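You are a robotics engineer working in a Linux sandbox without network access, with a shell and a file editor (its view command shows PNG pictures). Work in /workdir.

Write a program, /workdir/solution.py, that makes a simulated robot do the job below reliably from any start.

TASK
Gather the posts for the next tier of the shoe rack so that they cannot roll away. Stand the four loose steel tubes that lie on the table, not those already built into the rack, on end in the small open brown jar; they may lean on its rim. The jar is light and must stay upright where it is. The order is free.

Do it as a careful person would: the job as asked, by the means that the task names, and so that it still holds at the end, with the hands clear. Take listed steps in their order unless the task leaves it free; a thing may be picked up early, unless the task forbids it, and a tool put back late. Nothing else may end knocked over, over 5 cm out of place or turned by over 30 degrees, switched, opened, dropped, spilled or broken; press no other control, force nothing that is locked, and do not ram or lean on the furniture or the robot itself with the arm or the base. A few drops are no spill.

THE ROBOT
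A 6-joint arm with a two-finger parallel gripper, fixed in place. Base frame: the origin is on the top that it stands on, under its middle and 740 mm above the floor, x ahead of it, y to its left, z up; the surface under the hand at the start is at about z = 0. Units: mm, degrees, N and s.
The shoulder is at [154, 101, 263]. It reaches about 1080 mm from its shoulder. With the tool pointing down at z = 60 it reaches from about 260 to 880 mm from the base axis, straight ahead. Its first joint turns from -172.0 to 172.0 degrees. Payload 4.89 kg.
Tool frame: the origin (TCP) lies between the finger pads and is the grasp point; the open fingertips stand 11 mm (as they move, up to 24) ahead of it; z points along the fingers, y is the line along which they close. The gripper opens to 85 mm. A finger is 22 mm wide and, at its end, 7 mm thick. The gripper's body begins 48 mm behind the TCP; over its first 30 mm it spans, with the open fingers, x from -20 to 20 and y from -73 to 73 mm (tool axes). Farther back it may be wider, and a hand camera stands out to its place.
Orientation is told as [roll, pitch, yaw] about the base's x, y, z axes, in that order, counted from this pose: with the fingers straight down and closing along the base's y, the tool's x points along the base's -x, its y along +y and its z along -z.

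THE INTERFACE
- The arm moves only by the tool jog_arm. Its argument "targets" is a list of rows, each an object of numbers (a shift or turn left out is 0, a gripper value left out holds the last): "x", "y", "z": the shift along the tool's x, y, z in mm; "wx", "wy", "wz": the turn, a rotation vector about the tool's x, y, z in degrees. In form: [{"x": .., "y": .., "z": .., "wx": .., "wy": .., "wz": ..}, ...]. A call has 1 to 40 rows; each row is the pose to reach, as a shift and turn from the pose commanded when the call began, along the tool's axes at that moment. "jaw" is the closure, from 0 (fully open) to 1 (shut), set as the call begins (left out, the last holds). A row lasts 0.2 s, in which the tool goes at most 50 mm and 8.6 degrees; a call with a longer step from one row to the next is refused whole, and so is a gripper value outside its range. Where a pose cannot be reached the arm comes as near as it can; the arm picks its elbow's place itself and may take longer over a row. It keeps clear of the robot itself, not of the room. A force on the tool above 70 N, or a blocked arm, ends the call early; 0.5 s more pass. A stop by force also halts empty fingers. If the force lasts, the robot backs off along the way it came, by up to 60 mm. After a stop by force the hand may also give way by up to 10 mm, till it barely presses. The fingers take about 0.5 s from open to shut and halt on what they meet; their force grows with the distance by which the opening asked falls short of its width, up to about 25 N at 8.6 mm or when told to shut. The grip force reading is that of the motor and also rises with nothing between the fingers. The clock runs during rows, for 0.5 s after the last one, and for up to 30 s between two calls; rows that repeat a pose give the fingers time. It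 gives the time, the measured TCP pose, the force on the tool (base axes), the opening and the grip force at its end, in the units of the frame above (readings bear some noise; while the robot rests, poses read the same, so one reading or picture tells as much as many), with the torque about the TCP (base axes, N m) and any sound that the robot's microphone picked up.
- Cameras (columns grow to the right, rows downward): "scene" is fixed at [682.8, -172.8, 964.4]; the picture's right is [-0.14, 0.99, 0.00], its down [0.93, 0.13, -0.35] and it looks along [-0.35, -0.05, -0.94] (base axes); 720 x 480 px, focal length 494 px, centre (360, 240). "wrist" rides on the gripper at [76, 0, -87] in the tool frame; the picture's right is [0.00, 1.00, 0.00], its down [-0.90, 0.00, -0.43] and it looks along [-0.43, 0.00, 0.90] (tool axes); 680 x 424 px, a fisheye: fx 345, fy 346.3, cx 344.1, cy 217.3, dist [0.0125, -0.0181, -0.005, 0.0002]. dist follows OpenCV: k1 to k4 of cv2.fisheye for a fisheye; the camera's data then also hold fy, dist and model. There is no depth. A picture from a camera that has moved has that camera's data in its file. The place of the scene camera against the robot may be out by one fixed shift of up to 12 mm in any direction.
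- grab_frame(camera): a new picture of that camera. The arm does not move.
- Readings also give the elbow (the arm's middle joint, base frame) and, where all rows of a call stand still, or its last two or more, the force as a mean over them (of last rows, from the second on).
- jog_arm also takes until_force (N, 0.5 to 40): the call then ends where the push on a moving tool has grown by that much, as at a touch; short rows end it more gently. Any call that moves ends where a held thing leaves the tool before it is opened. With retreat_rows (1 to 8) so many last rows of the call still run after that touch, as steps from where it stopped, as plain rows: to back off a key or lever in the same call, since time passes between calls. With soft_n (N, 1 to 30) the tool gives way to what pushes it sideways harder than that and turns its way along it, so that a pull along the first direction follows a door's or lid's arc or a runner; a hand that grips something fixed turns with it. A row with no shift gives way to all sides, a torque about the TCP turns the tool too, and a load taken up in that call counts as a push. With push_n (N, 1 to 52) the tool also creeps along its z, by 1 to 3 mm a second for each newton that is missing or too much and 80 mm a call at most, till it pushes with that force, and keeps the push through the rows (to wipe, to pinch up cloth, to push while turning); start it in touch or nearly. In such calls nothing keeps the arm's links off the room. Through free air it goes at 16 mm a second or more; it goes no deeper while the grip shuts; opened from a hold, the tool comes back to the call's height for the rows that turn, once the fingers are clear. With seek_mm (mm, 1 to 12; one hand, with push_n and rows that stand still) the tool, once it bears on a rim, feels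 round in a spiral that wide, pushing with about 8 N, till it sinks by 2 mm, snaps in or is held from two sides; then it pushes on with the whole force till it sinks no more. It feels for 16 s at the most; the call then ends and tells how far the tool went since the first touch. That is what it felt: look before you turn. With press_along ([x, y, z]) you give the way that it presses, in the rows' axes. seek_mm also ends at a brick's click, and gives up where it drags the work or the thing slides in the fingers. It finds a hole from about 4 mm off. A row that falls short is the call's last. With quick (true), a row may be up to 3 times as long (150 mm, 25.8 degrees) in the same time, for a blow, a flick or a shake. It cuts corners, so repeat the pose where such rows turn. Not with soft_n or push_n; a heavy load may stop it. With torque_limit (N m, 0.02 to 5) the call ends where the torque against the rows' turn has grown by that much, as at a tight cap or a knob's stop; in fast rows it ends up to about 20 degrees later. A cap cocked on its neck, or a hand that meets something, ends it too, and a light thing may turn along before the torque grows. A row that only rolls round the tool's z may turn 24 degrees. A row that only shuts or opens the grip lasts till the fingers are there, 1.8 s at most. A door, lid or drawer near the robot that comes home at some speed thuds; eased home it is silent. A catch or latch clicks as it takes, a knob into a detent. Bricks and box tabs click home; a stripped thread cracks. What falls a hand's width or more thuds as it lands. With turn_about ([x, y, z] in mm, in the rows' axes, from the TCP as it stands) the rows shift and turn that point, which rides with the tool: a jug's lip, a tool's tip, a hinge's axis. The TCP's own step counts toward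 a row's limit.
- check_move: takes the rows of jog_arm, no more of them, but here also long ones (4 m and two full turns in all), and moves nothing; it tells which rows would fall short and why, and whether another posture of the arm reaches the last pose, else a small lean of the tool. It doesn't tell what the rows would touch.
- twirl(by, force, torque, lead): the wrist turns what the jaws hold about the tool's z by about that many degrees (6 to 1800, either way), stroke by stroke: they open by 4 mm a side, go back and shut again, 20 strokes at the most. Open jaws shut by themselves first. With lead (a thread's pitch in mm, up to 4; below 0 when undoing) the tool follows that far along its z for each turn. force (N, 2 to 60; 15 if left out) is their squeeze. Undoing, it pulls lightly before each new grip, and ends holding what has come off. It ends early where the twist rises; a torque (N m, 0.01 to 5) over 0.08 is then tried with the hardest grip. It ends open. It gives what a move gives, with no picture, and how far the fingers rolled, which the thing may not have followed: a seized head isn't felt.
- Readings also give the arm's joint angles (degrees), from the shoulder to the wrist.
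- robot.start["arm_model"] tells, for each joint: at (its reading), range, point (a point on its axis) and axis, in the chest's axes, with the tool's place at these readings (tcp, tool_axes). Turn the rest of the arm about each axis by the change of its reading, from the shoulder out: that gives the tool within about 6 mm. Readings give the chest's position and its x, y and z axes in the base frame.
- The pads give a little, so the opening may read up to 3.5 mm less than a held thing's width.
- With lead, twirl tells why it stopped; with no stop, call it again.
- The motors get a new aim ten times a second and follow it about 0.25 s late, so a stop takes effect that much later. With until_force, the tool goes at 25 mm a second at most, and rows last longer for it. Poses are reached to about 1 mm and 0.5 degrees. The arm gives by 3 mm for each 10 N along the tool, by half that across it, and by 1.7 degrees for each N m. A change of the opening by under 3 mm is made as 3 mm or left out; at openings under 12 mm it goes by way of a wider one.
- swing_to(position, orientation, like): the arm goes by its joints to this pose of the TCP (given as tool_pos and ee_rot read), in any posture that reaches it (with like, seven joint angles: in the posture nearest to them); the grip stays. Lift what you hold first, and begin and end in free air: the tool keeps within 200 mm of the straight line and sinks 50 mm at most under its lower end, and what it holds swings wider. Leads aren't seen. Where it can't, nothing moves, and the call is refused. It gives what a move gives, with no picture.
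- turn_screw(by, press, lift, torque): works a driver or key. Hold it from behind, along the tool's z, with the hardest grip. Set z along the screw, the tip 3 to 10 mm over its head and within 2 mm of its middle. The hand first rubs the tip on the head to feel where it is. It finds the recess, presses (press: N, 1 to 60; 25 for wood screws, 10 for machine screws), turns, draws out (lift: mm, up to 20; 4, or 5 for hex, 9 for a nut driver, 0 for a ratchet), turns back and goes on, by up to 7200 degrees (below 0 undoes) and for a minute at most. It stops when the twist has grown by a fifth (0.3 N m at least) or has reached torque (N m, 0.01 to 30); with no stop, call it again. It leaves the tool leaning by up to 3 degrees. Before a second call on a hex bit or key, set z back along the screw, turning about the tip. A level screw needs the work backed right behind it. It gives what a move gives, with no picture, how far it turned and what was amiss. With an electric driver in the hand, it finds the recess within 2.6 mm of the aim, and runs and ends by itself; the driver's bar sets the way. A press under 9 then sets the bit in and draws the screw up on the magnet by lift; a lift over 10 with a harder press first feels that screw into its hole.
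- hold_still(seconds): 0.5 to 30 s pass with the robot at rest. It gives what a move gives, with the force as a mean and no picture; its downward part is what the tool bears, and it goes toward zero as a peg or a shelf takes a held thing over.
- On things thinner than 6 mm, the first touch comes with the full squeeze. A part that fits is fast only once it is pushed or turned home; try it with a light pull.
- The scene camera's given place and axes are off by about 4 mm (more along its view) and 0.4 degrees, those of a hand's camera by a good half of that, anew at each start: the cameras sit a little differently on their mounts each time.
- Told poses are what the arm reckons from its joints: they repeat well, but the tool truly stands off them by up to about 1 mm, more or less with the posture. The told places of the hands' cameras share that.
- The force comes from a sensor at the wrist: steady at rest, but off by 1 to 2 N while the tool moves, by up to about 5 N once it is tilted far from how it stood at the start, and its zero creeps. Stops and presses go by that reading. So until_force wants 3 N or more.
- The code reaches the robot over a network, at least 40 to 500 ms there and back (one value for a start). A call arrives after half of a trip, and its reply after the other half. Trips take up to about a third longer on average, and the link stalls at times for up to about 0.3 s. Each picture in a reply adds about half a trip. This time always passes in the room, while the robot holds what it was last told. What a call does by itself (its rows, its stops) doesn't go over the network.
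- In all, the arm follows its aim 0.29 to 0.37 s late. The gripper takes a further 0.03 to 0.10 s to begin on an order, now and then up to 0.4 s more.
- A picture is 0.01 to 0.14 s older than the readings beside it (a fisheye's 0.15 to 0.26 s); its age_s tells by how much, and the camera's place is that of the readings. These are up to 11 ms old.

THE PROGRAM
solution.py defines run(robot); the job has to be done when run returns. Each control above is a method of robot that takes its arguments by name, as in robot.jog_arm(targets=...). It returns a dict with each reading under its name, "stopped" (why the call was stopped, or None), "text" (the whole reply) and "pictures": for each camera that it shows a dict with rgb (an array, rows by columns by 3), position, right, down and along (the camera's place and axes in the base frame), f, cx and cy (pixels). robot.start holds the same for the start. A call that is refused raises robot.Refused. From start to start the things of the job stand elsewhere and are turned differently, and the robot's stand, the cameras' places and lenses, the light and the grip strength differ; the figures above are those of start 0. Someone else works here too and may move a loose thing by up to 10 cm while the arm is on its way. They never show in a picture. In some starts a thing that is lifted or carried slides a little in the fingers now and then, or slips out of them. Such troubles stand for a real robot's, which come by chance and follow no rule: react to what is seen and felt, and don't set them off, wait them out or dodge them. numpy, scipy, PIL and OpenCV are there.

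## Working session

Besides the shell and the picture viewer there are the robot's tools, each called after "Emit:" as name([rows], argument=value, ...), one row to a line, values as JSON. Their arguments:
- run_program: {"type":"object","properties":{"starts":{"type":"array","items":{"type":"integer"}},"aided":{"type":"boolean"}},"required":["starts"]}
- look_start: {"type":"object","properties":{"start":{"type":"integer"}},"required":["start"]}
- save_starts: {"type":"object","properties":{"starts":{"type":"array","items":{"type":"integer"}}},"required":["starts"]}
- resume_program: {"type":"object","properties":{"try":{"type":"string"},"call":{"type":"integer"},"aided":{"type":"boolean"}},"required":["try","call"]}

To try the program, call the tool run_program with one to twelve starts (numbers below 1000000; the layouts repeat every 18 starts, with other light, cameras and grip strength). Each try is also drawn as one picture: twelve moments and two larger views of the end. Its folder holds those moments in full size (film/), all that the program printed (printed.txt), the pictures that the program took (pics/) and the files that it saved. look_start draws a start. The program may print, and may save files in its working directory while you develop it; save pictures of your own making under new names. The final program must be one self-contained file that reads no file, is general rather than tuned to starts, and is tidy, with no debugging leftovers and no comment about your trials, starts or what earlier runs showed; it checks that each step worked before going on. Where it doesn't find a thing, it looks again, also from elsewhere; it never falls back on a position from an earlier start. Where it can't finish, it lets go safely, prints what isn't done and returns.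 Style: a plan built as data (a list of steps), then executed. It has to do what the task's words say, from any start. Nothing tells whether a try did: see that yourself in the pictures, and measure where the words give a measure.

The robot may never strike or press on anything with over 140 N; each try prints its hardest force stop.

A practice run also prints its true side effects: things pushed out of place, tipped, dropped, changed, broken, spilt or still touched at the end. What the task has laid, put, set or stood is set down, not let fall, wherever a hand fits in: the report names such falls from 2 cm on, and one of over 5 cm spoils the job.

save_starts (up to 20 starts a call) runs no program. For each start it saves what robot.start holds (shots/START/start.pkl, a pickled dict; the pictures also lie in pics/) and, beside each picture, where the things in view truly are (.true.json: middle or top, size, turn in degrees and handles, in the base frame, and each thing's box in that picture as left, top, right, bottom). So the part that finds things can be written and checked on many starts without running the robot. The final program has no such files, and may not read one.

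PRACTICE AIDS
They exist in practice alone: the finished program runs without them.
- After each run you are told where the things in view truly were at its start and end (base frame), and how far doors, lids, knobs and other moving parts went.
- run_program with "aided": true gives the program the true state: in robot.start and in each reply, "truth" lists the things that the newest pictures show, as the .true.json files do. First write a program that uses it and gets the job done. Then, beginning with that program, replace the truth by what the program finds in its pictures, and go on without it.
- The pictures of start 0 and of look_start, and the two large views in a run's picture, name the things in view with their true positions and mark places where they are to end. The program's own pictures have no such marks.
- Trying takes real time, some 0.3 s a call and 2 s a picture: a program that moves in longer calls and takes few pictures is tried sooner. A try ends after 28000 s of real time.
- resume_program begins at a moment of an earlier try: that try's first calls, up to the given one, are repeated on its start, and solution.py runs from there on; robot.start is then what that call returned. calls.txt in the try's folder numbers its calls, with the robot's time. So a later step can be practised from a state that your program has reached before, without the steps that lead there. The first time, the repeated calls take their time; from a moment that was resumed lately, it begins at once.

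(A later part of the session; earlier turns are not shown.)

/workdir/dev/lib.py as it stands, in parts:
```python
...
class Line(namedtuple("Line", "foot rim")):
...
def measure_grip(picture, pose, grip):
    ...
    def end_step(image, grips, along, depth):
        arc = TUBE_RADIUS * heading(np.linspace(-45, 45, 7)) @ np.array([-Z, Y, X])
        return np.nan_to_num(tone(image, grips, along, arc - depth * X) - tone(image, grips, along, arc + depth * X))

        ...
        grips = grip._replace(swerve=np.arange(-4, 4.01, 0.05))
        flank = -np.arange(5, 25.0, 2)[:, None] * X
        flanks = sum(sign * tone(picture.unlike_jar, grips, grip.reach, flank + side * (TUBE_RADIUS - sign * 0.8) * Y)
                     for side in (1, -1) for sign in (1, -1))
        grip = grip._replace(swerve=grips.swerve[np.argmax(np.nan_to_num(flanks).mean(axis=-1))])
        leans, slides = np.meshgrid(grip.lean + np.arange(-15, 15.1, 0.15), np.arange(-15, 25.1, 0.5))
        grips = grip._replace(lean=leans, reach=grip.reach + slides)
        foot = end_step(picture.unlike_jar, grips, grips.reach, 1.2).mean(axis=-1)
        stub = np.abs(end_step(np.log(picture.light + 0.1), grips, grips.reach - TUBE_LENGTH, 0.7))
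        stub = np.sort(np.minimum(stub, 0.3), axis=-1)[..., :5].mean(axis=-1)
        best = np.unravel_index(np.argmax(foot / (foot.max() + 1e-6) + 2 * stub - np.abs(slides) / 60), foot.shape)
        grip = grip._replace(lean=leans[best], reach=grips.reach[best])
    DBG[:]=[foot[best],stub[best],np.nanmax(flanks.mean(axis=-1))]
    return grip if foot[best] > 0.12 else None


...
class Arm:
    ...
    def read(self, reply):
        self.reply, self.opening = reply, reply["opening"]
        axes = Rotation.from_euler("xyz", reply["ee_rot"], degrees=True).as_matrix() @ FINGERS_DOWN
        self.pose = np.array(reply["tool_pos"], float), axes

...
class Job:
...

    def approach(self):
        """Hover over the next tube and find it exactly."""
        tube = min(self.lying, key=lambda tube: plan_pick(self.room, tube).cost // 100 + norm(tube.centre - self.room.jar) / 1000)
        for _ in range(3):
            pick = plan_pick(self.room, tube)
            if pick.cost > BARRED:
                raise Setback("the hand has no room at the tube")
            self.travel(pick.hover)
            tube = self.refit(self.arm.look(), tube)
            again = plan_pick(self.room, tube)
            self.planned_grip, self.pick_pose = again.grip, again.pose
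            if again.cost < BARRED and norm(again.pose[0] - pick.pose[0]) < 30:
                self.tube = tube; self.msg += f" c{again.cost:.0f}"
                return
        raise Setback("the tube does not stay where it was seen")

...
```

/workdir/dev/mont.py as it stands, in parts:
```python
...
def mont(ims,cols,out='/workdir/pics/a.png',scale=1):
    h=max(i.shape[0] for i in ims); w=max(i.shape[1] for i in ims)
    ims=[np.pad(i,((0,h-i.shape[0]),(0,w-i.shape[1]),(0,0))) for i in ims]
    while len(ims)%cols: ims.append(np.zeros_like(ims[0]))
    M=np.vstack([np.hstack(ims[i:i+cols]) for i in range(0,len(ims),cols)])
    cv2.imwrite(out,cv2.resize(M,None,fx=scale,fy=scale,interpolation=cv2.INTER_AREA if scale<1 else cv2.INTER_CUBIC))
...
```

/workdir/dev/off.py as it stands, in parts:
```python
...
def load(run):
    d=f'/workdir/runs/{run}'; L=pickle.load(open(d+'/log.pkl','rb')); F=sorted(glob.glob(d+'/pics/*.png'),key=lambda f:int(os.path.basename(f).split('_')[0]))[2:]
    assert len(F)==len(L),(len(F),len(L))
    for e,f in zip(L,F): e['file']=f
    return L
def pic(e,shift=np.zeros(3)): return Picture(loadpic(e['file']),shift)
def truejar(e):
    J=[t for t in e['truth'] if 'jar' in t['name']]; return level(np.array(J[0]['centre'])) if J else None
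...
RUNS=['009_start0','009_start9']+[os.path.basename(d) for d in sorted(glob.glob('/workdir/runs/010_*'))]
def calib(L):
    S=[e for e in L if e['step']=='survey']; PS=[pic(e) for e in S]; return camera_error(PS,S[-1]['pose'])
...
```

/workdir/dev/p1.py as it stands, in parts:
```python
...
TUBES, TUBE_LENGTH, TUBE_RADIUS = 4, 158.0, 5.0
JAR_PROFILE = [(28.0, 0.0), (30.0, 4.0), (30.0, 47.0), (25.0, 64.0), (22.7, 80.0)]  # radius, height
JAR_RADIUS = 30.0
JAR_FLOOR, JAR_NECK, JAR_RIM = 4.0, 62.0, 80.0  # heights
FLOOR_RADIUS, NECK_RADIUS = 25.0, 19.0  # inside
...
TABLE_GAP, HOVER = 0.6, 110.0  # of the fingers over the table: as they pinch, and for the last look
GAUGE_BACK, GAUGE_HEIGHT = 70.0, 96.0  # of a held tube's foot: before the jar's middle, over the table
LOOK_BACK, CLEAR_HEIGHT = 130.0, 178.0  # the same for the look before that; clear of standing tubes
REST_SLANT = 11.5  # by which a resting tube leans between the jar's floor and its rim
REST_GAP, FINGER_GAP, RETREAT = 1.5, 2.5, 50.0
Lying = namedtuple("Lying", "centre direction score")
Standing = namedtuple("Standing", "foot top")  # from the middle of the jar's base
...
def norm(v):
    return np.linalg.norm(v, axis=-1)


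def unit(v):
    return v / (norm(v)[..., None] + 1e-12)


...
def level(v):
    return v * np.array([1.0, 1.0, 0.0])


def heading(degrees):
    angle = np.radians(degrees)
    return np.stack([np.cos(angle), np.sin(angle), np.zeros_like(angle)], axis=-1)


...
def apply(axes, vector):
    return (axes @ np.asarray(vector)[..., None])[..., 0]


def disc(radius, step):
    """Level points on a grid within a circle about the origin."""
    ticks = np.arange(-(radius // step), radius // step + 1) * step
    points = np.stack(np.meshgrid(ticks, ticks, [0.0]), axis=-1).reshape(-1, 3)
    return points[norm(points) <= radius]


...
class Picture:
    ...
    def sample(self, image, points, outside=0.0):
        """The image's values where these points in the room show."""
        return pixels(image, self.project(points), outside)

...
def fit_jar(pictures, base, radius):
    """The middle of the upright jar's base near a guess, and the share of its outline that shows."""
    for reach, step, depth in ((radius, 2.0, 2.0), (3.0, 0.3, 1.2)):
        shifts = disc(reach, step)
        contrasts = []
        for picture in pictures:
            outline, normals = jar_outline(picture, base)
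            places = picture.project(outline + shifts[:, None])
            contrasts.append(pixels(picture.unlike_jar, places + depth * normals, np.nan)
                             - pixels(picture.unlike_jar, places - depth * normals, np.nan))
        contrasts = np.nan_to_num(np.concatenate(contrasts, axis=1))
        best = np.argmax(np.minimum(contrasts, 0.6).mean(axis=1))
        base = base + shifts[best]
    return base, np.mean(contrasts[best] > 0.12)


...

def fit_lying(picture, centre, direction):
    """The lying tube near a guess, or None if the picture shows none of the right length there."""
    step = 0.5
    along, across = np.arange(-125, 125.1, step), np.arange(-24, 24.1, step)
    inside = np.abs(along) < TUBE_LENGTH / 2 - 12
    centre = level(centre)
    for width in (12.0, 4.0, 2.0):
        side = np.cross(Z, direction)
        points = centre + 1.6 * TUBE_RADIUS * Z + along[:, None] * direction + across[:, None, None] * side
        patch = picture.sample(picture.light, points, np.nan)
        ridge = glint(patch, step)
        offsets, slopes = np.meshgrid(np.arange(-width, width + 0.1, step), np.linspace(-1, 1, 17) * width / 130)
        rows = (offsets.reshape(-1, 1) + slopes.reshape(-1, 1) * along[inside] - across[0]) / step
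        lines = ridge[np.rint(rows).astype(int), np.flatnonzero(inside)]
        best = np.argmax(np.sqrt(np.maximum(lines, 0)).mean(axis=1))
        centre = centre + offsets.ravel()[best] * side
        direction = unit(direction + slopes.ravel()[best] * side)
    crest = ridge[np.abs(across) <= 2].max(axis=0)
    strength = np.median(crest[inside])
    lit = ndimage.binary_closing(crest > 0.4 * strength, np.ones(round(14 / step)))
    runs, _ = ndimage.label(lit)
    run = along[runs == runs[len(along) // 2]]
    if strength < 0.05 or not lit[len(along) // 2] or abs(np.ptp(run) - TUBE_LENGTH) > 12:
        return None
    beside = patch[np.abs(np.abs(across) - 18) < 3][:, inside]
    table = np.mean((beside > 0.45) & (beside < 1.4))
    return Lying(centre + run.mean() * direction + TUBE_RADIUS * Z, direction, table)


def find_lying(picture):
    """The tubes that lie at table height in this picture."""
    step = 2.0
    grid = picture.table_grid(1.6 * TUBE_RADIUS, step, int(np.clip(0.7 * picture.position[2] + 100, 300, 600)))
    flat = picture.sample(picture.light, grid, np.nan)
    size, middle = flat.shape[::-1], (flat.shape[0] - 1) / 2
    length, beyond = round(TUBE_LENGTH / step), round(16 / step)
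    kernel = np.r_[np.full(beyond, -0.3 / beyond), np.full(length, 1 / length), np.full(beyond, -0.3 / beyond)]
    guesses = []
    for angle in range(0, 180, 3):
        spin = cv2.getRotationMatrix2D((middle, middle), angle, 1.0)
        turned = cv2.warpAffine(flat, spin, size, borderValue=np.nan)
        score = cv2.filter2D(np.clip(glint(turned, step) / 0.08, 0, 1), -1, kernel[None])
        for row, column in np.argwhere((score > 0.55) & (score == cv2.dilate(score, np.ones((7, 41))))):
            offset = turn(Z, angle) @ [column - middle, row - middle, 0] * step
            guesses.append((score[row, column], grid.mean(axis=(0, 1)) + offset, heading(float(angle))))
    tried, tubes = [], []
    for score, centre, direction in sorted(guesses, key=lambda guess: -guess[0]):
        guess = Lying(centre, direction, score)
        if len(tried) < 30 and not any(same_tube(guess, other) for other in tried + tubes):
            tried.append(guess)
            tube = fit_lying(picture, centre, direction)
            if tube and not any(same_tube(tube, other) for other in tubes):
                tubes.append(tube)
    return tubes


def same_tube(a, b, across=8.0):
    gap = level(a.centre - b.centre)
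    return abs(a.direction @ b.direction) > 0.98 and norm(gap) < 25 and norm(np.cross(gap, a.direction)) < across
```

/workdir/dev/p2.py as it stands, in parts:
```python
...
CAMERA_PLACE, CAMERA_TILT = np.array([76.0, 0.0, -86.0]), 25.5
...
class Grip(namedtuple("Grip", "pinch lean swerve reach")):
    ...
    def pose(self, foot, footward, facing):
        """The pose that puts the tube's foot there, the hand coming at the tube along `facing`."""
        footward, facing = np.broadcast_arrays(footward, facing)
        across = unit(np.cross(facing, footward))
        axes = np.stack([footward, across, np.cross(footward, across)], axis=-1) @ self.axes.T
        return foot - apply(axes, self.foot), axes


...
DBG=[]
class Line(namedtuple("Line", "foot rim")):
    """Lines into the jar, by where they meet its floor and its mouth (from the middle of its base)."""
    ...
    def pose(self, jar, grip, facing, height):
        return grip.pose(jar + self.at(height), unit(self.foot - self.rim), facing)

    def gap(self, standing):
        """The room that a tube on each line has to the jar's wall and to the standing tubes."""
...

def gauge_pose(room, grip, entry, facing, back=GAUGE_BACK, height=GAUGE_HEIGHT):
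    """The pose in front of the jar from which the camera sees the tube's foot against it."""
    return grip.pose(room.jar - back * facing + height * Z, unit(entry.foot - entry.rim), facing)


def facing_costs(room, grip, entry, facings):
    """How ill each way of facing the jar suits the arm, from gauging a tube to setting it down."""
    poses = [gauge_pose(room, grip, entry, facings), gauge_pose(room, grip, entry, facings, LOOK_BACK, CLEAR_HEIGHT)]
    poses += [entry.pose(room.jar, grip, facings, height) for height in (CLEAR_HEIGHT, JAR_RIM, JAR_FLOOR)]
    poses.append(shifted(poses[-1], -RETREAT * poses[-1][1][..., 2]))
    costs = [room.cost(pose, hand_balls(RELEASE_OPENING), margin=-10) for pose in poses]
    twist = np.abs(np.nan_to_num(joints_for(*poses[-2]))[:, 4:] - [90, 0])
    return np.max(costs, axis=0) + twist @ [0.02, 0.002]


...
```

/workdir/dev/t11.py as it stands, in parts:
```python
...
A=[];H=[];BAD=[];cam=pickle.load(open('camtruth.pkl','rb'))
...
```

View /workdir/pics/a.png

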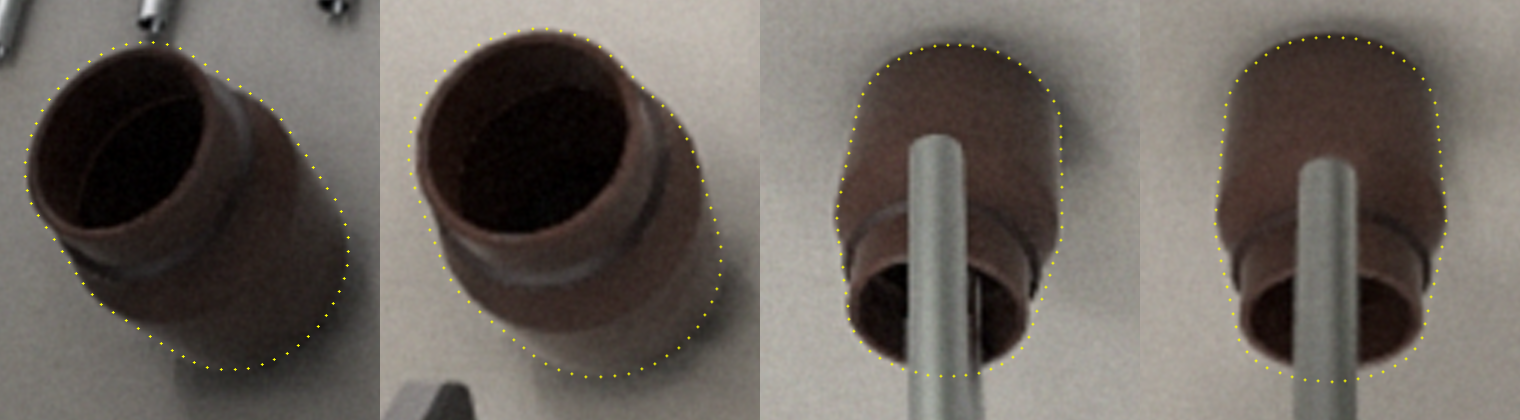

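```bash
cd /workdir/dev; python - <<'EOF'
s=open('p1.py').read()
s=s.replace("[(28.0, 0.0), (30.0, 4.0), (30.0, 47.0), (25.0, 64.0), (22.7, 80.0)]","[(28.0, 0.0), (29.3, 4.0), (29.4, 47.0), (21.6, 79.5)]")
s=s.replace('''        contrasts = np.nan_to_num(np.concatenate(contrasts, axis=1))
        best = np.argmax(np.minimum(contrasts, 0.6).mean(axis=1))
        base = base + shifts[best]
    return base, np.mean(contrasts[best] > 0.12)
''','''        contrasts = np.concatenate(contrasts, axis=1)
        best = np.argmax(np.nansum(np.minimum(contrasts, 0.6), axis=1))
        base = base + shifts[best]
    return base, np.sum(contrasts[best] > 0.1) / max(np.isfinite(contrasts[best]).sum(), 36)
''')
s=s.replace('''GAUGE_BACK, GAUGE_HEIGHT = 70.0, 96.0  # of a held tube's foot: before the jar's middle, over the table
LOOK_BACK, CLEAR_HEIGHT = 130.0, 178.0  # the same for the look before that; clear of standing tubes
''','''GAUGE_HEIGHT, CLEAR_HEIGHT = 96.0, 178.0  # of a held tube's foot: clear of the jar, clear of standing tubes
''')
a=s.index('def fit_lying'); b=s.index('def find_lying')
s=s[:a]+'''def fit_lying(picture, centre, direction):
    """The lying tube near a guess, or None if the picture shows none of the right length there.

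    Its score is the share of its surroundings that look like the table."""
    step = 0.5
    along, across = np.arange(-125, 125.1, step), np.arange(-26, 26.1, step)
    inside = np.abs(along) < TUBE_LENGTH / 2 - 12
    centre = level(centre) + TUBE_RADIUS * Z
    for width in (12.0, 4.0, 2.0):
        side = np.cross(Z, direction)
        patch = picture.sample(picture.light, centre + along[:, None] * direction + across[:, None, None] * side, np.nan)
        smooth = cv2.GaussianBlur(np.log(patch + 0.1), (0, 0), sigmaX=1.0 / step, sigmaY=0.5 / step)
        rough = np.nan_to_num(np.abs(np.gradient(smooth, step, axis=0)))
        band = ndimage.uniform_filter1d(np.sqrt(rough), 25, axis=0)
        ridge = band - np.maximum(np.roll(band, 26, axis=0), np.roll(band, -26, axis=0)) / 2
        offsets, slopes = np.meshgrid(np.arange(-width, width + 0.1, step), np.linspace(-1, 1, 17) * width / 130)
        rows = (offsets.reshape(-1, 1) + slopes.reshape(-1, 1) * along[inside] - across[0]) / step
        best = np.argmax(ridge[np.rint(rows).astype(int), np.flatnonzero(inside)].mean(axis=1))
        centre = centre + offsets.ravel()[best] * side
        direction = unit(direction + slopes.ravel()[best] * side)
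    streaks = rough[np.abs(across) < TUBE_RADIUS].mean(axis=0)
    strength = np.median(streaks[inside])
    runs, _ = ndimage.label(ndimage.binary_closing(streaks > 0.45 * strength, np.ones(round(6 / step))))
    run = along[runs == runs[len(along) // 2]]
    DBG[:]=[strength,np.ptp(run),patch]
    if strength < 0.02 or runs[len(along) // 2] == 0 or abs(np.ptp(run) - TUBE_LENGTH) > 9:
        return None
    beside = patch[np.abs(np.abs(across) - 14) < 5][:, inside]
    return Lying(centre + run.mean() * direction, direction, np.mean((beside > 0.4) & (beside < 1.4)))


'''+s[b:]
open('p1.py','w').write(s)
s=open('p2b.py').read()
s=s.replace('''        stub = np.abs(end_step(np.log(picture.light + 0.1), grips, grips.reach - TUBE_LENGTH, 0.7))
        stub = np.sort(np.minimum(stub, 0.3), axis=-1)[..., :5].mean(axis=-1)
''','''        stub = np.clip(end_step(np.log(picture.light + 0.1), grips, grips.reach - TUBE_LENGTH, 0.7), 0, 0.3).mean(axis=-1)
''')
s+='''

def find_standing(pictures, jar):
    """The tubes that stand in the jar: their tops show as black discs, and their sides lead to their feet."""
    ticks = np.arange(-80, 80.1, 1.0)
    places = np.stack(np.meshgrid(ticks, ticks, np.arange(140, 170.1, 1.5), indexing="ij"), axis=-1)
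    spots = []
    for picture in pictures:
        size = TUBE_RADIUS * picture.data["f"] / norm(picture.position - jar - TUBE_LENGTH * Z)
        dark = np.clip(1 - picture.light / 0.4, 0, 1)
        spots.append(cv2.GaussianBlur(dark, (0, 0), 0.35 * size) - 0.8 * cv2.GaussianBlur(dark, (0, 0), 0.9 * size))

    def spot(points):
        return np.mean([picture.sample(image, jar + points) for picture, image in zip(pictures, spots)], axis=0)

    scores, tops = spot(places), []
    DBG[:]=[]
    while scores.max() > 0.2 and len(tops) < TUBES:
        near = places[np.unravel_index(np.argmax(scores), scores.shape)] + (np.indices((9, 9, 9)).reshape(3, -1).T - 4) / 4
        tops.append(near[np.argmax(spot(near))]); DBG.append(scores.max())
        scores[norm(level(places - tops[-1])) < 1.7 * TUBE_RADIUS] = 0
    DBG.append(scores.max())
    feet = disc(FLOOR_RADIUS - TUBE_RADIUS + 2, 0.7) + JAR_FLOOR * Z
    sides = [side_scores(pictures, jar, feet, top) for top in tops]
    tubes = [Standing(feet[np.argmax(score)], top) for score, top in zip(sides, tops)]
    for index in 2 * list(range(len(tubes))):
        lines = Line(feet, feet + (tops[index] - feet) * (JAR_RIM - JAR_FLOOR) / (tops[index][2] - JAR_FLOOR))
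        clash = np.maximum(-1.5 - lines.gap(tubes[:index] + tubes[index + 1:]), 0)
        tubes[index] = Standing(feet[np.argmax(sides[index] - 0.03 * clash)], tops[index])
    return tubes


def side_scores(pictures, jar, feet, top):
    """How well the pictures show the two sides of a tube from this top towards each of these feet."""
    downward = unit(feet - top)[:, None]
    points = jar + top + np.arange(10, 80.0, 5)[:, None] * downward
    scores = []
    for picture in pictures:
        side = unit(np.cross(downward, points - picture.position))
        light = np.log(picture.light + 0.1)
        for way in (side, -side):
            outer, inner = (picture.sample(light, points + (TUBE_RADIUS + depth) * way) for depth in (0.6, -0.6))
            scores.append(np.tanh(np.abs(outer - inner) / 0.2).mean(axis=1))
    rims = top + (feet - top) * (top[2] - JAR_RIM) / (top[2] - JAR_FLOOR)
    outside = np.maximum(norm(level(rims)) - (NECK_RADIUS - TUBE_RADIUS + 1.5), 0)
    return np.mean(scores, axis=0) - 0.05 * outside - 0.002 * (norm(feet - top) - TUBE_LENGTH) ** 2
'''
open('p2b.py','w').write(s)
s=open('p2.py').read()
a=s.index('def gauge_pose'); b=s.index('def facing_costs')
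s=s[:a]+'''def gauge_pose(room, grip, entry, facing):
    """The pose in front of the jar from which the camera sees the tube's foot against it."""
    position, axes = grip.pose(room.jar + 18 * Z, unit(entry.foot - entry.rim), facing)
    sight = apply(axes, grip.foot - CAMERA_PLACE)
    return position + sight * (GAUGE_HEIGHT - 18) / sight[..., 2:], axes


def waiting_pose(room, grip, entry, facing):
    """The pose further off in which the tube is clear of standing ones even if the jar has been moved."""
    return grip.pose(room.jar - 135 * facing + CLEAR_HEIGHT * Z, unit(entry.foot - entry.rim), facing)


'''+s[b:]
s=s.replace("gauge_pose(room, grip, entry, facings, LOOK_BACK, CLEAR_HEIGHT)","waiting_pose(room, grip, entry, facings)")
open('p2.py','w').write(s)
EOF
cat p1.py p2.py p2b.py p3.py > lib.py
python t11.py | tail -5
cat > t14.py <<'EOF'
from off import *
H=[];BAD=[];A=[]
for run in RUNS:
    L=load(run); sh=calib(L); line=run
    for e in L:
        if e['step']=='approach':
            p=pic(e,sh); P,R=e['pose']; u=unit(level(R[:,2])); t=min([t for t in e['truth'] if 'loose' in t['name']],key=lambda t:norm(level(t['centre']-P-60*u))); c=np.array(t['centre']); d=heading(t['yaw']+90); d*=np.sign(d@u)
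            f=fit_lying(p,c+[3,-2,0],d)
            if f is None: line+=f' NONE{DBG[:2]}'; BAD.append(np.clip(np.nan_to_num(DBG[2])*180,0,255).astype(np.uint8)[...,None].repeat(3,2))
            else: H.append([(f.centre-c)@d,(f.centre-c)@np.cross(Z,d),np.degrees(np.cross(d,f.direction)[2]),f.score,*DBG[:2]])
    for n in range(4):
        S=[e for e in L if e['step']=='inspect' and e['n']==n]
        if not S: continue
        PS=[pic(e,sh) for e in S]; t0=time.time(); J=truejar(S[-1]); j,shown=fit_jar(PS,S[0]['jar'],8.); T=find_standing(PS,j)
        TT=[t for t in S[-1]['truth'] if 'loose' in t['name'] and t['centre'][2]>50]; line+=f"\n  {n+1}:{len(T)} j{(j-J)[:2]} {shown:.2f} {(np.array(DBG)*100).round().astype(int).tolist()}"
        for f,t in T:
            c=J+t+79*unit(f-t); x=min(TT,key=lambda x:norm(x['centre']-c)); tilt=np.degrees(np.arccos(unit(t-f)[2])); A.append([*(c-x['centre']),tilt-min(x['tilt'],180-x['tilt']),norm(t-f)])
            if norm(A[-1][:2])>1.8 or abs(A[-1][3])>1.8: line+=f' !{np.array(A[-1])}'
    print(line)
np.set_printoptions(precision=2,linewidth=150)
for X_ in (H,A):
    for f in (np.mean,np.std,np.min,np.max): print(f(X_,axis=0))
if BAD: mont(BAD,2)
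EOF
python t14.py
```

```text
lean reach tipf tipy tipz jarf jary relf rely shown foot stub flank
[-0.14  1.06 -0.4  -0.43 -1.05 -0.44 -0.58 -0.04 -0.15  0.87  0.59  0.21  1.21]
[0.74 0.6  1.46 1.58 0.62 1.29 0.7  1.38 1.42 0.04 0.09 0.08 0.11]
[-3.4  -1.   -6.54 -6.54 -2.01 -3.45 -2.2  -2.14 -3.73  0.74  0.43  0.01  0.95]
[1.1  2.15 2.14 2.75 1.1  1.88 0.61 5.76 4.7  0.94 0.87 0.3  1.55]
009_start0
  1:1 j[-0.6  0.3] 0.82 [54, 14]
  2:2 j[1.1 0.6] 0.76 [50, 48, 15]
  3:3 j[-0.6  0.3] 0.71 [53, 50, 50, 15]
  4:4 j[-1.6  0.3] 0.70 [50, 49, 48, 47, 14] ![  2.4   0.7  -1.8   1.5 157.3]
009_start9
  1:1 j[-0.9 -1.1] 0.78 [53, 14]
  2:2 j[-1.1 -1.1] 0.70 [54, 51, 14]
  3:3 j[-0.9 -1.1] 0.69 [52, 50, 48, 16] ![ -0.8   2.1  -1.6   0.8 157.4]
010_start11
  1:1 j[0.9 1.1] 0.84 [51, 16]
  2:2 j[0.6 1.1] 0.80 [52, 48, 16]
  3:3 j[0.9 1.1] 0.77 [53, 49, 48, 17] ![ -1.8  -0.4  -0.9   0.3 157.9]
  4:4 j[0.9 1.1] 0.76 [50, 47, 47, 44, 16] ![ -3.7   2.3  -0.5   2.5 159.1] ![ -4.6  -0.5  -1.4   1.  158. ]
010_start12
  1:1 j[0. 2.] 0.80 [54, 17]
  2:2 j[-1.  -0.4] 0.72 [53, 50, 16] ![  0.1  -1.8  -1.7  -0.7 157.1]
  3:3 j[-1.7  1.1] 0.72 [53, 53, 50, 16]
  4:4 j[-1.7  1.1] 0.69 [52, 51, 48, 46, 16] ![  0.8  -1.8  -1.1  -0.2 158.1]
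010_start14
  1:1 j[-0.9  0.3] 0.77 [52, 12]
  2:2 j[ 0.  -0.3] 0.72 [50, 47, 15] ![ -0.4   3.2   0.3   1.9 159.7]
  3:3 j[0.  0.3] 0.70 [51, 50, 47, 15] ![  0.5   2.5  -0.4   1.9 158.9]
  4:4 j[-0.3  0.6] 0.67 [50, 50, 46, 44, 13] ![ -0.3   4.6  -0.6   3.5 160.2] ![ -2.2  -4.5  -0.7  -0.9 158.3]
010_start17
  1:1 j[ 0.  -1.4] 0.76 [53, 15] ![ -1.3   2.8  -2.6   0.7 157. ]
  2:2 j[ 0.3 -1.4] 0.72 [53, 49, 15] ![ -1.7  -0.5  -2.1  -0.4 156.8]
  3:3 j[ 0.6 -1.7] 0.75 [51, 51, 51, 17] ![ -1.6   0.9  -2.4  -0.6 156.6]
  4:4 j[ 0.3 -1.7] 0.70 [52, 52, 49, 47, 18] ![  3.5   3.4  -1.3   3.6 159. ] ![ -1.1   4.   -1.6   1.  157.7]
010_start23
  1:1 j[-0.9  0.3] 0.84 [53, 15]
  2:2 j[-0.6  0.6] 0.78 [56, 47, 16]
  3:3 j[-0.3  0. ] 0.74 [53, 52, 48, 17]
  4:4 j[-0.3  0. ] 0.69 [52, 52, 49, 48, 16] ![  1.4   1.   -1.3   2.1 158. ]
010_start27
  1:1 j[ 0.  -0.9] 0.81 [51, 14]
  2:2 j[ 0.  -0.9] 0.77 [49, 47, 13]
  3:3 j[ 0.  -0.9] 0.74 [51, 48, 47, 12]
  4:4 j[ 0.  -0.9] 0.67 [51, 46, 45, 44, 17] ![ -0.7   3.4  -0.2   2.2 158.9] ![ -0.2   3.3  -0.9   2.6 159.1] ![  2.6  -0.1  -1.6  -1.2 157.1]
010_start6
  1:1 j[-0.6  1.4] 0.79 [53, 13]
  2:2 j[-0.6  1.1] 0.78 [51, 49, 15]
  3:3 j[-0.6  1.4] 0.72 [51, 50, 49, 14] ![  1.6   0.8  -0.2  -0.5 158.4]
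  4:4 j[-0.6  1.4] 0.71 [49, 49, 48, 41, 14] ![  1.2   1.7  -0.2  -0.6 158.4]
010_start8
  1:1 j[0.6 0.6] 0.81 [53, 13]
  2:2 j[0.3 0.6] 0.78 [51, 50, 14]
  3:3 j[0.9 0.6] 0.75 [52, 51, 50, 15]
  4:4 j[ 0.  -0.3] 0.73 [52, 51, 50, 49, 14]
[  0.22  -1.07   0.23   1.     0.1  162.64]
[1.48 1.33 0.47 0.   0.02 2.78]
[ -2.29  -3.53  -0.55   1.     0.08 158.5 ]
[  3.21   2.55   1.54   1.     0.15 167.  ]
[ -0.14   0.15  -1.21   0.33 157.93]
[1.15 1.37 0.71 0.93 0.73]
[ -4.55  -4.54  -3.32  -1.36 155.82]
[  3.55   4.61   0.32   3.61 160.2 ]
```

```bash
cd /workdir/dev; python - <<'EOF'
s=open('p1.py').read()
s=s.replace('''        band = ndimage.uniform_filter1d(np.sqrt(rough), 25, axis=0)
        ridge = band - np.maximum(np.roll(band, 26, axis=0), np.roll(band, -26, axis=0)) / 2
''','''        ridge = ndimage.correlate1d(np.sqrt(rough), np.interp(np.abs(across), *TUBE_STREAKS), axis=0)
''').replace('''def fit_lying''','''TUBE_STREAKS = [0, 3.5, 5, 6.5, 8, 12, 13], [0.5, 0.5, 1.5, 0, -0.5, -0.5, 0]  # from its axis: mm, weight


def fit_lying''').replace("streaks > 0.45 * strength","streaks > 0.5 * strength").replace("abs(np.ptp(run) - TUBE_LENGTH) > 9","not -6 < np.ptp(run) - TUBE_LENGTH < 14")
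open('p1.py','w').write(s)
s=open('p2b.py').read()
s=s.replace("scores.max() > 0.2 ","scores.max() > 0.28 ").replace("tops.append(near[np.argmax(spot(near))])","tops.append(near[np.argmax(spot(near))] + 1.2 * Z)")
open('p2b.py','w').write(s)
EOF
cat p1.py p2.py p2b.py p3.py > lib.py; python t14.py | tail -8
cat > t15.py <<'EOF'
from off import *
for run in RUNS:
    L=load(run); sh=calib(L); S=[e for e in L if e['step']=='survey']; PS=[pic(e,sh) for e in S]; t0=time.time()
    C=np.array([t['centre'] for e in S for t in e['truth'] if 'loose' in t['name']]); groups=[]
    for p in PS:
        for t in find_lying(p):
            for g in groups:
                if same_tube(g[0],t): g.append(t); break
            else: groups.append([t])
    line=f'{run} {len(PS)} {time.time()-t0:.0f}s'
    for g in groups:
        c=np.median([t.centre for t in g],axis=0); d=norm(C-c).min(); sc=np.median([t.score for t in g])
        line+=f" [{len(g)} {sc:.2f} e{d:.0f}]" if d<15 else f" FALSE[{len(g)} {sc:.2f} {c[:2].round()}]"
    print(line)
EOF
python t15.py
```

```text
[  0.39  -1.19   0.27   1.     0.09 161.85]
[1.52 1.96 0.39 0.   0.02 2.83]
[ -2.75  -3.54  -0.55   1.     0.07 156.5 ]
[  2.96   3.04   1.54   1.     0.15 166.  ]
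[ -0.13  -0.04  -0.12  -0.01 158.94]
[1.23 1.33 0.72 0.89 0.71]
[ -4.5   -1.96  -2.14  -1.8  157.  ]
[  4.78   4.8    1.38   3.41 161.34]
009_start0 8 4s [8 1.00 e2] [6 1.00 e2] [5 1.00 e0] FALSE[1 0.60 [544.  46.]] [6 1.00 e2] FALSE[1 0.51 [487.   5.]] FALSE[1 0.02 [841. 121.]] FALSE[1 0.85 [ 901. -255.]] FALSE[1 0.51 [512.  23.]] FALSE[1 0.99 [797. 143.]] FALSE[1 0.19 [ 752. -147.]]
009_start9 7 4s [6 1.00 e3] [5 1.00 e4] [4 1.00 e2] FALSE[1 0.88 [-75. 432.]] [3 1.00 e4] FALSE[1 1.00 [  7. 934.]] FALSE[1 0.59 [362. 329.]] FALSE[1 0.83 [405. 722.]] FALSE[2 0.52 [124. 641.]]
010_start11 8 4s [5 1.00 e1] [5 1.00 e2] [6 1.00 e2] [3 1.00 e2] FALSE[1 0.60 [352. 370.]] FALSE[1 0.85 [ 62. 635.]]
010_start12 8 5s [6 1.00 e3] [6 1.00 e2] FALSE[1 0.86 [451. -54.]] FALSE[1 0.80 [264. 209.]] [6 1.00 e1] [5 1.00 e2] FALSE[1 0.54 [673. 168.]] FALSE[1 0.44 [612. 200.]] FALSE[1 0.54 [674. 140.]] FALSE[1 0.52 [448. -32.]] FALSE[1 0.53 [541.  43.]] FALSE[1 0.81 [271. 203.]]
010_start14 8 5s [4 1.00 e4] [4 1.00 e2] [7 1.00 e2] [7 1.00 e2] FALSE[1 0.54 [ 74. 702.]] FALSE[1 0.98 [ -8. 944.]] FALSE[1 0.58 [-28. 816.]] FALSE[1 0.47 [288. 844.]]
010_start17 8 4s [7 1.00 e4] [3 1.00 e3] [5 1.00 e4] [5 1.00 e5] FALSE[2 0.54 [516.  86.]]
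010_start23 9 5s [7 1.00 e2] [6 1.00 e3] [9 1.00 e2] [5 1.00 e2] FALSE[2 0.58 [638. 200.]] FALSE[1 0.47 [587. 225.]] FALSE[1 0.61 [643. 170.]] FALSE[1 0.52 [410.   2.]]
010_start27 7 4s [6 1.00 e3] [3 1.00 e1] [5 1.00 e1] [3 1.00 e2] FALSE[1 0.66 [ 89. 691.]] FALSE[1 1.00 [ 10. 931.]]
010_start6 7 4s [6 1.00 e1] [6 1.00 e2] [7 1.00 e1] [5 1.00 e2] FALSE[1 0.91 [ 245. -698.]] FALSE[1 0.53 [ 546. -437.]]
010_start8 7 4s [5 1.00 e3] [4 1.00 e3] [3 1.00 e2] [2 1.00 e2] FALSE[1 0.53 [524.  91.]] FALSE[1 1.00 [ 837. -617.]]
```

```bash
cd /workdir/dev; cat > t16.py <<'EOF'
from off import *
ims=[]
for run in RUNS:
    L=load(run); sh=calib(L)
    for e in [e for e in L if e['step']=='approach'][:3:2]:
            p=pic(e,sh); P,R=e['pose']; u=unit(level(R[:,2])); t=min([t for t in e['truth'] if 'loose' in t['name']],key=lambda t:norm(level(t['centre']-P-60*u))); c=np.array(t['centre']); d=heading(t['yaw']+90); d*=np.sign(d@u)
            al,ac=np.arange(-100,100,.5),np.arange(-14,14.1,.25)
            pts=c+al[:,None,None]*d+ac[:,None]*np.cross(Z,d)
            im=np.stack([p.sample(np.ascontiguousarray(p.colour[...,k]),pts) for k in (2,1,0)],-1); im=(im*170).clip(0,255).astype(np.uint8)
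            im[::12,[36,76]]=(0,0,255); im[[42,358],::6]=(0,0,255); ims.append(im)
mont(ims,10,scale=1.3)
EOF
python t16.py
```

```text
(no output)
```

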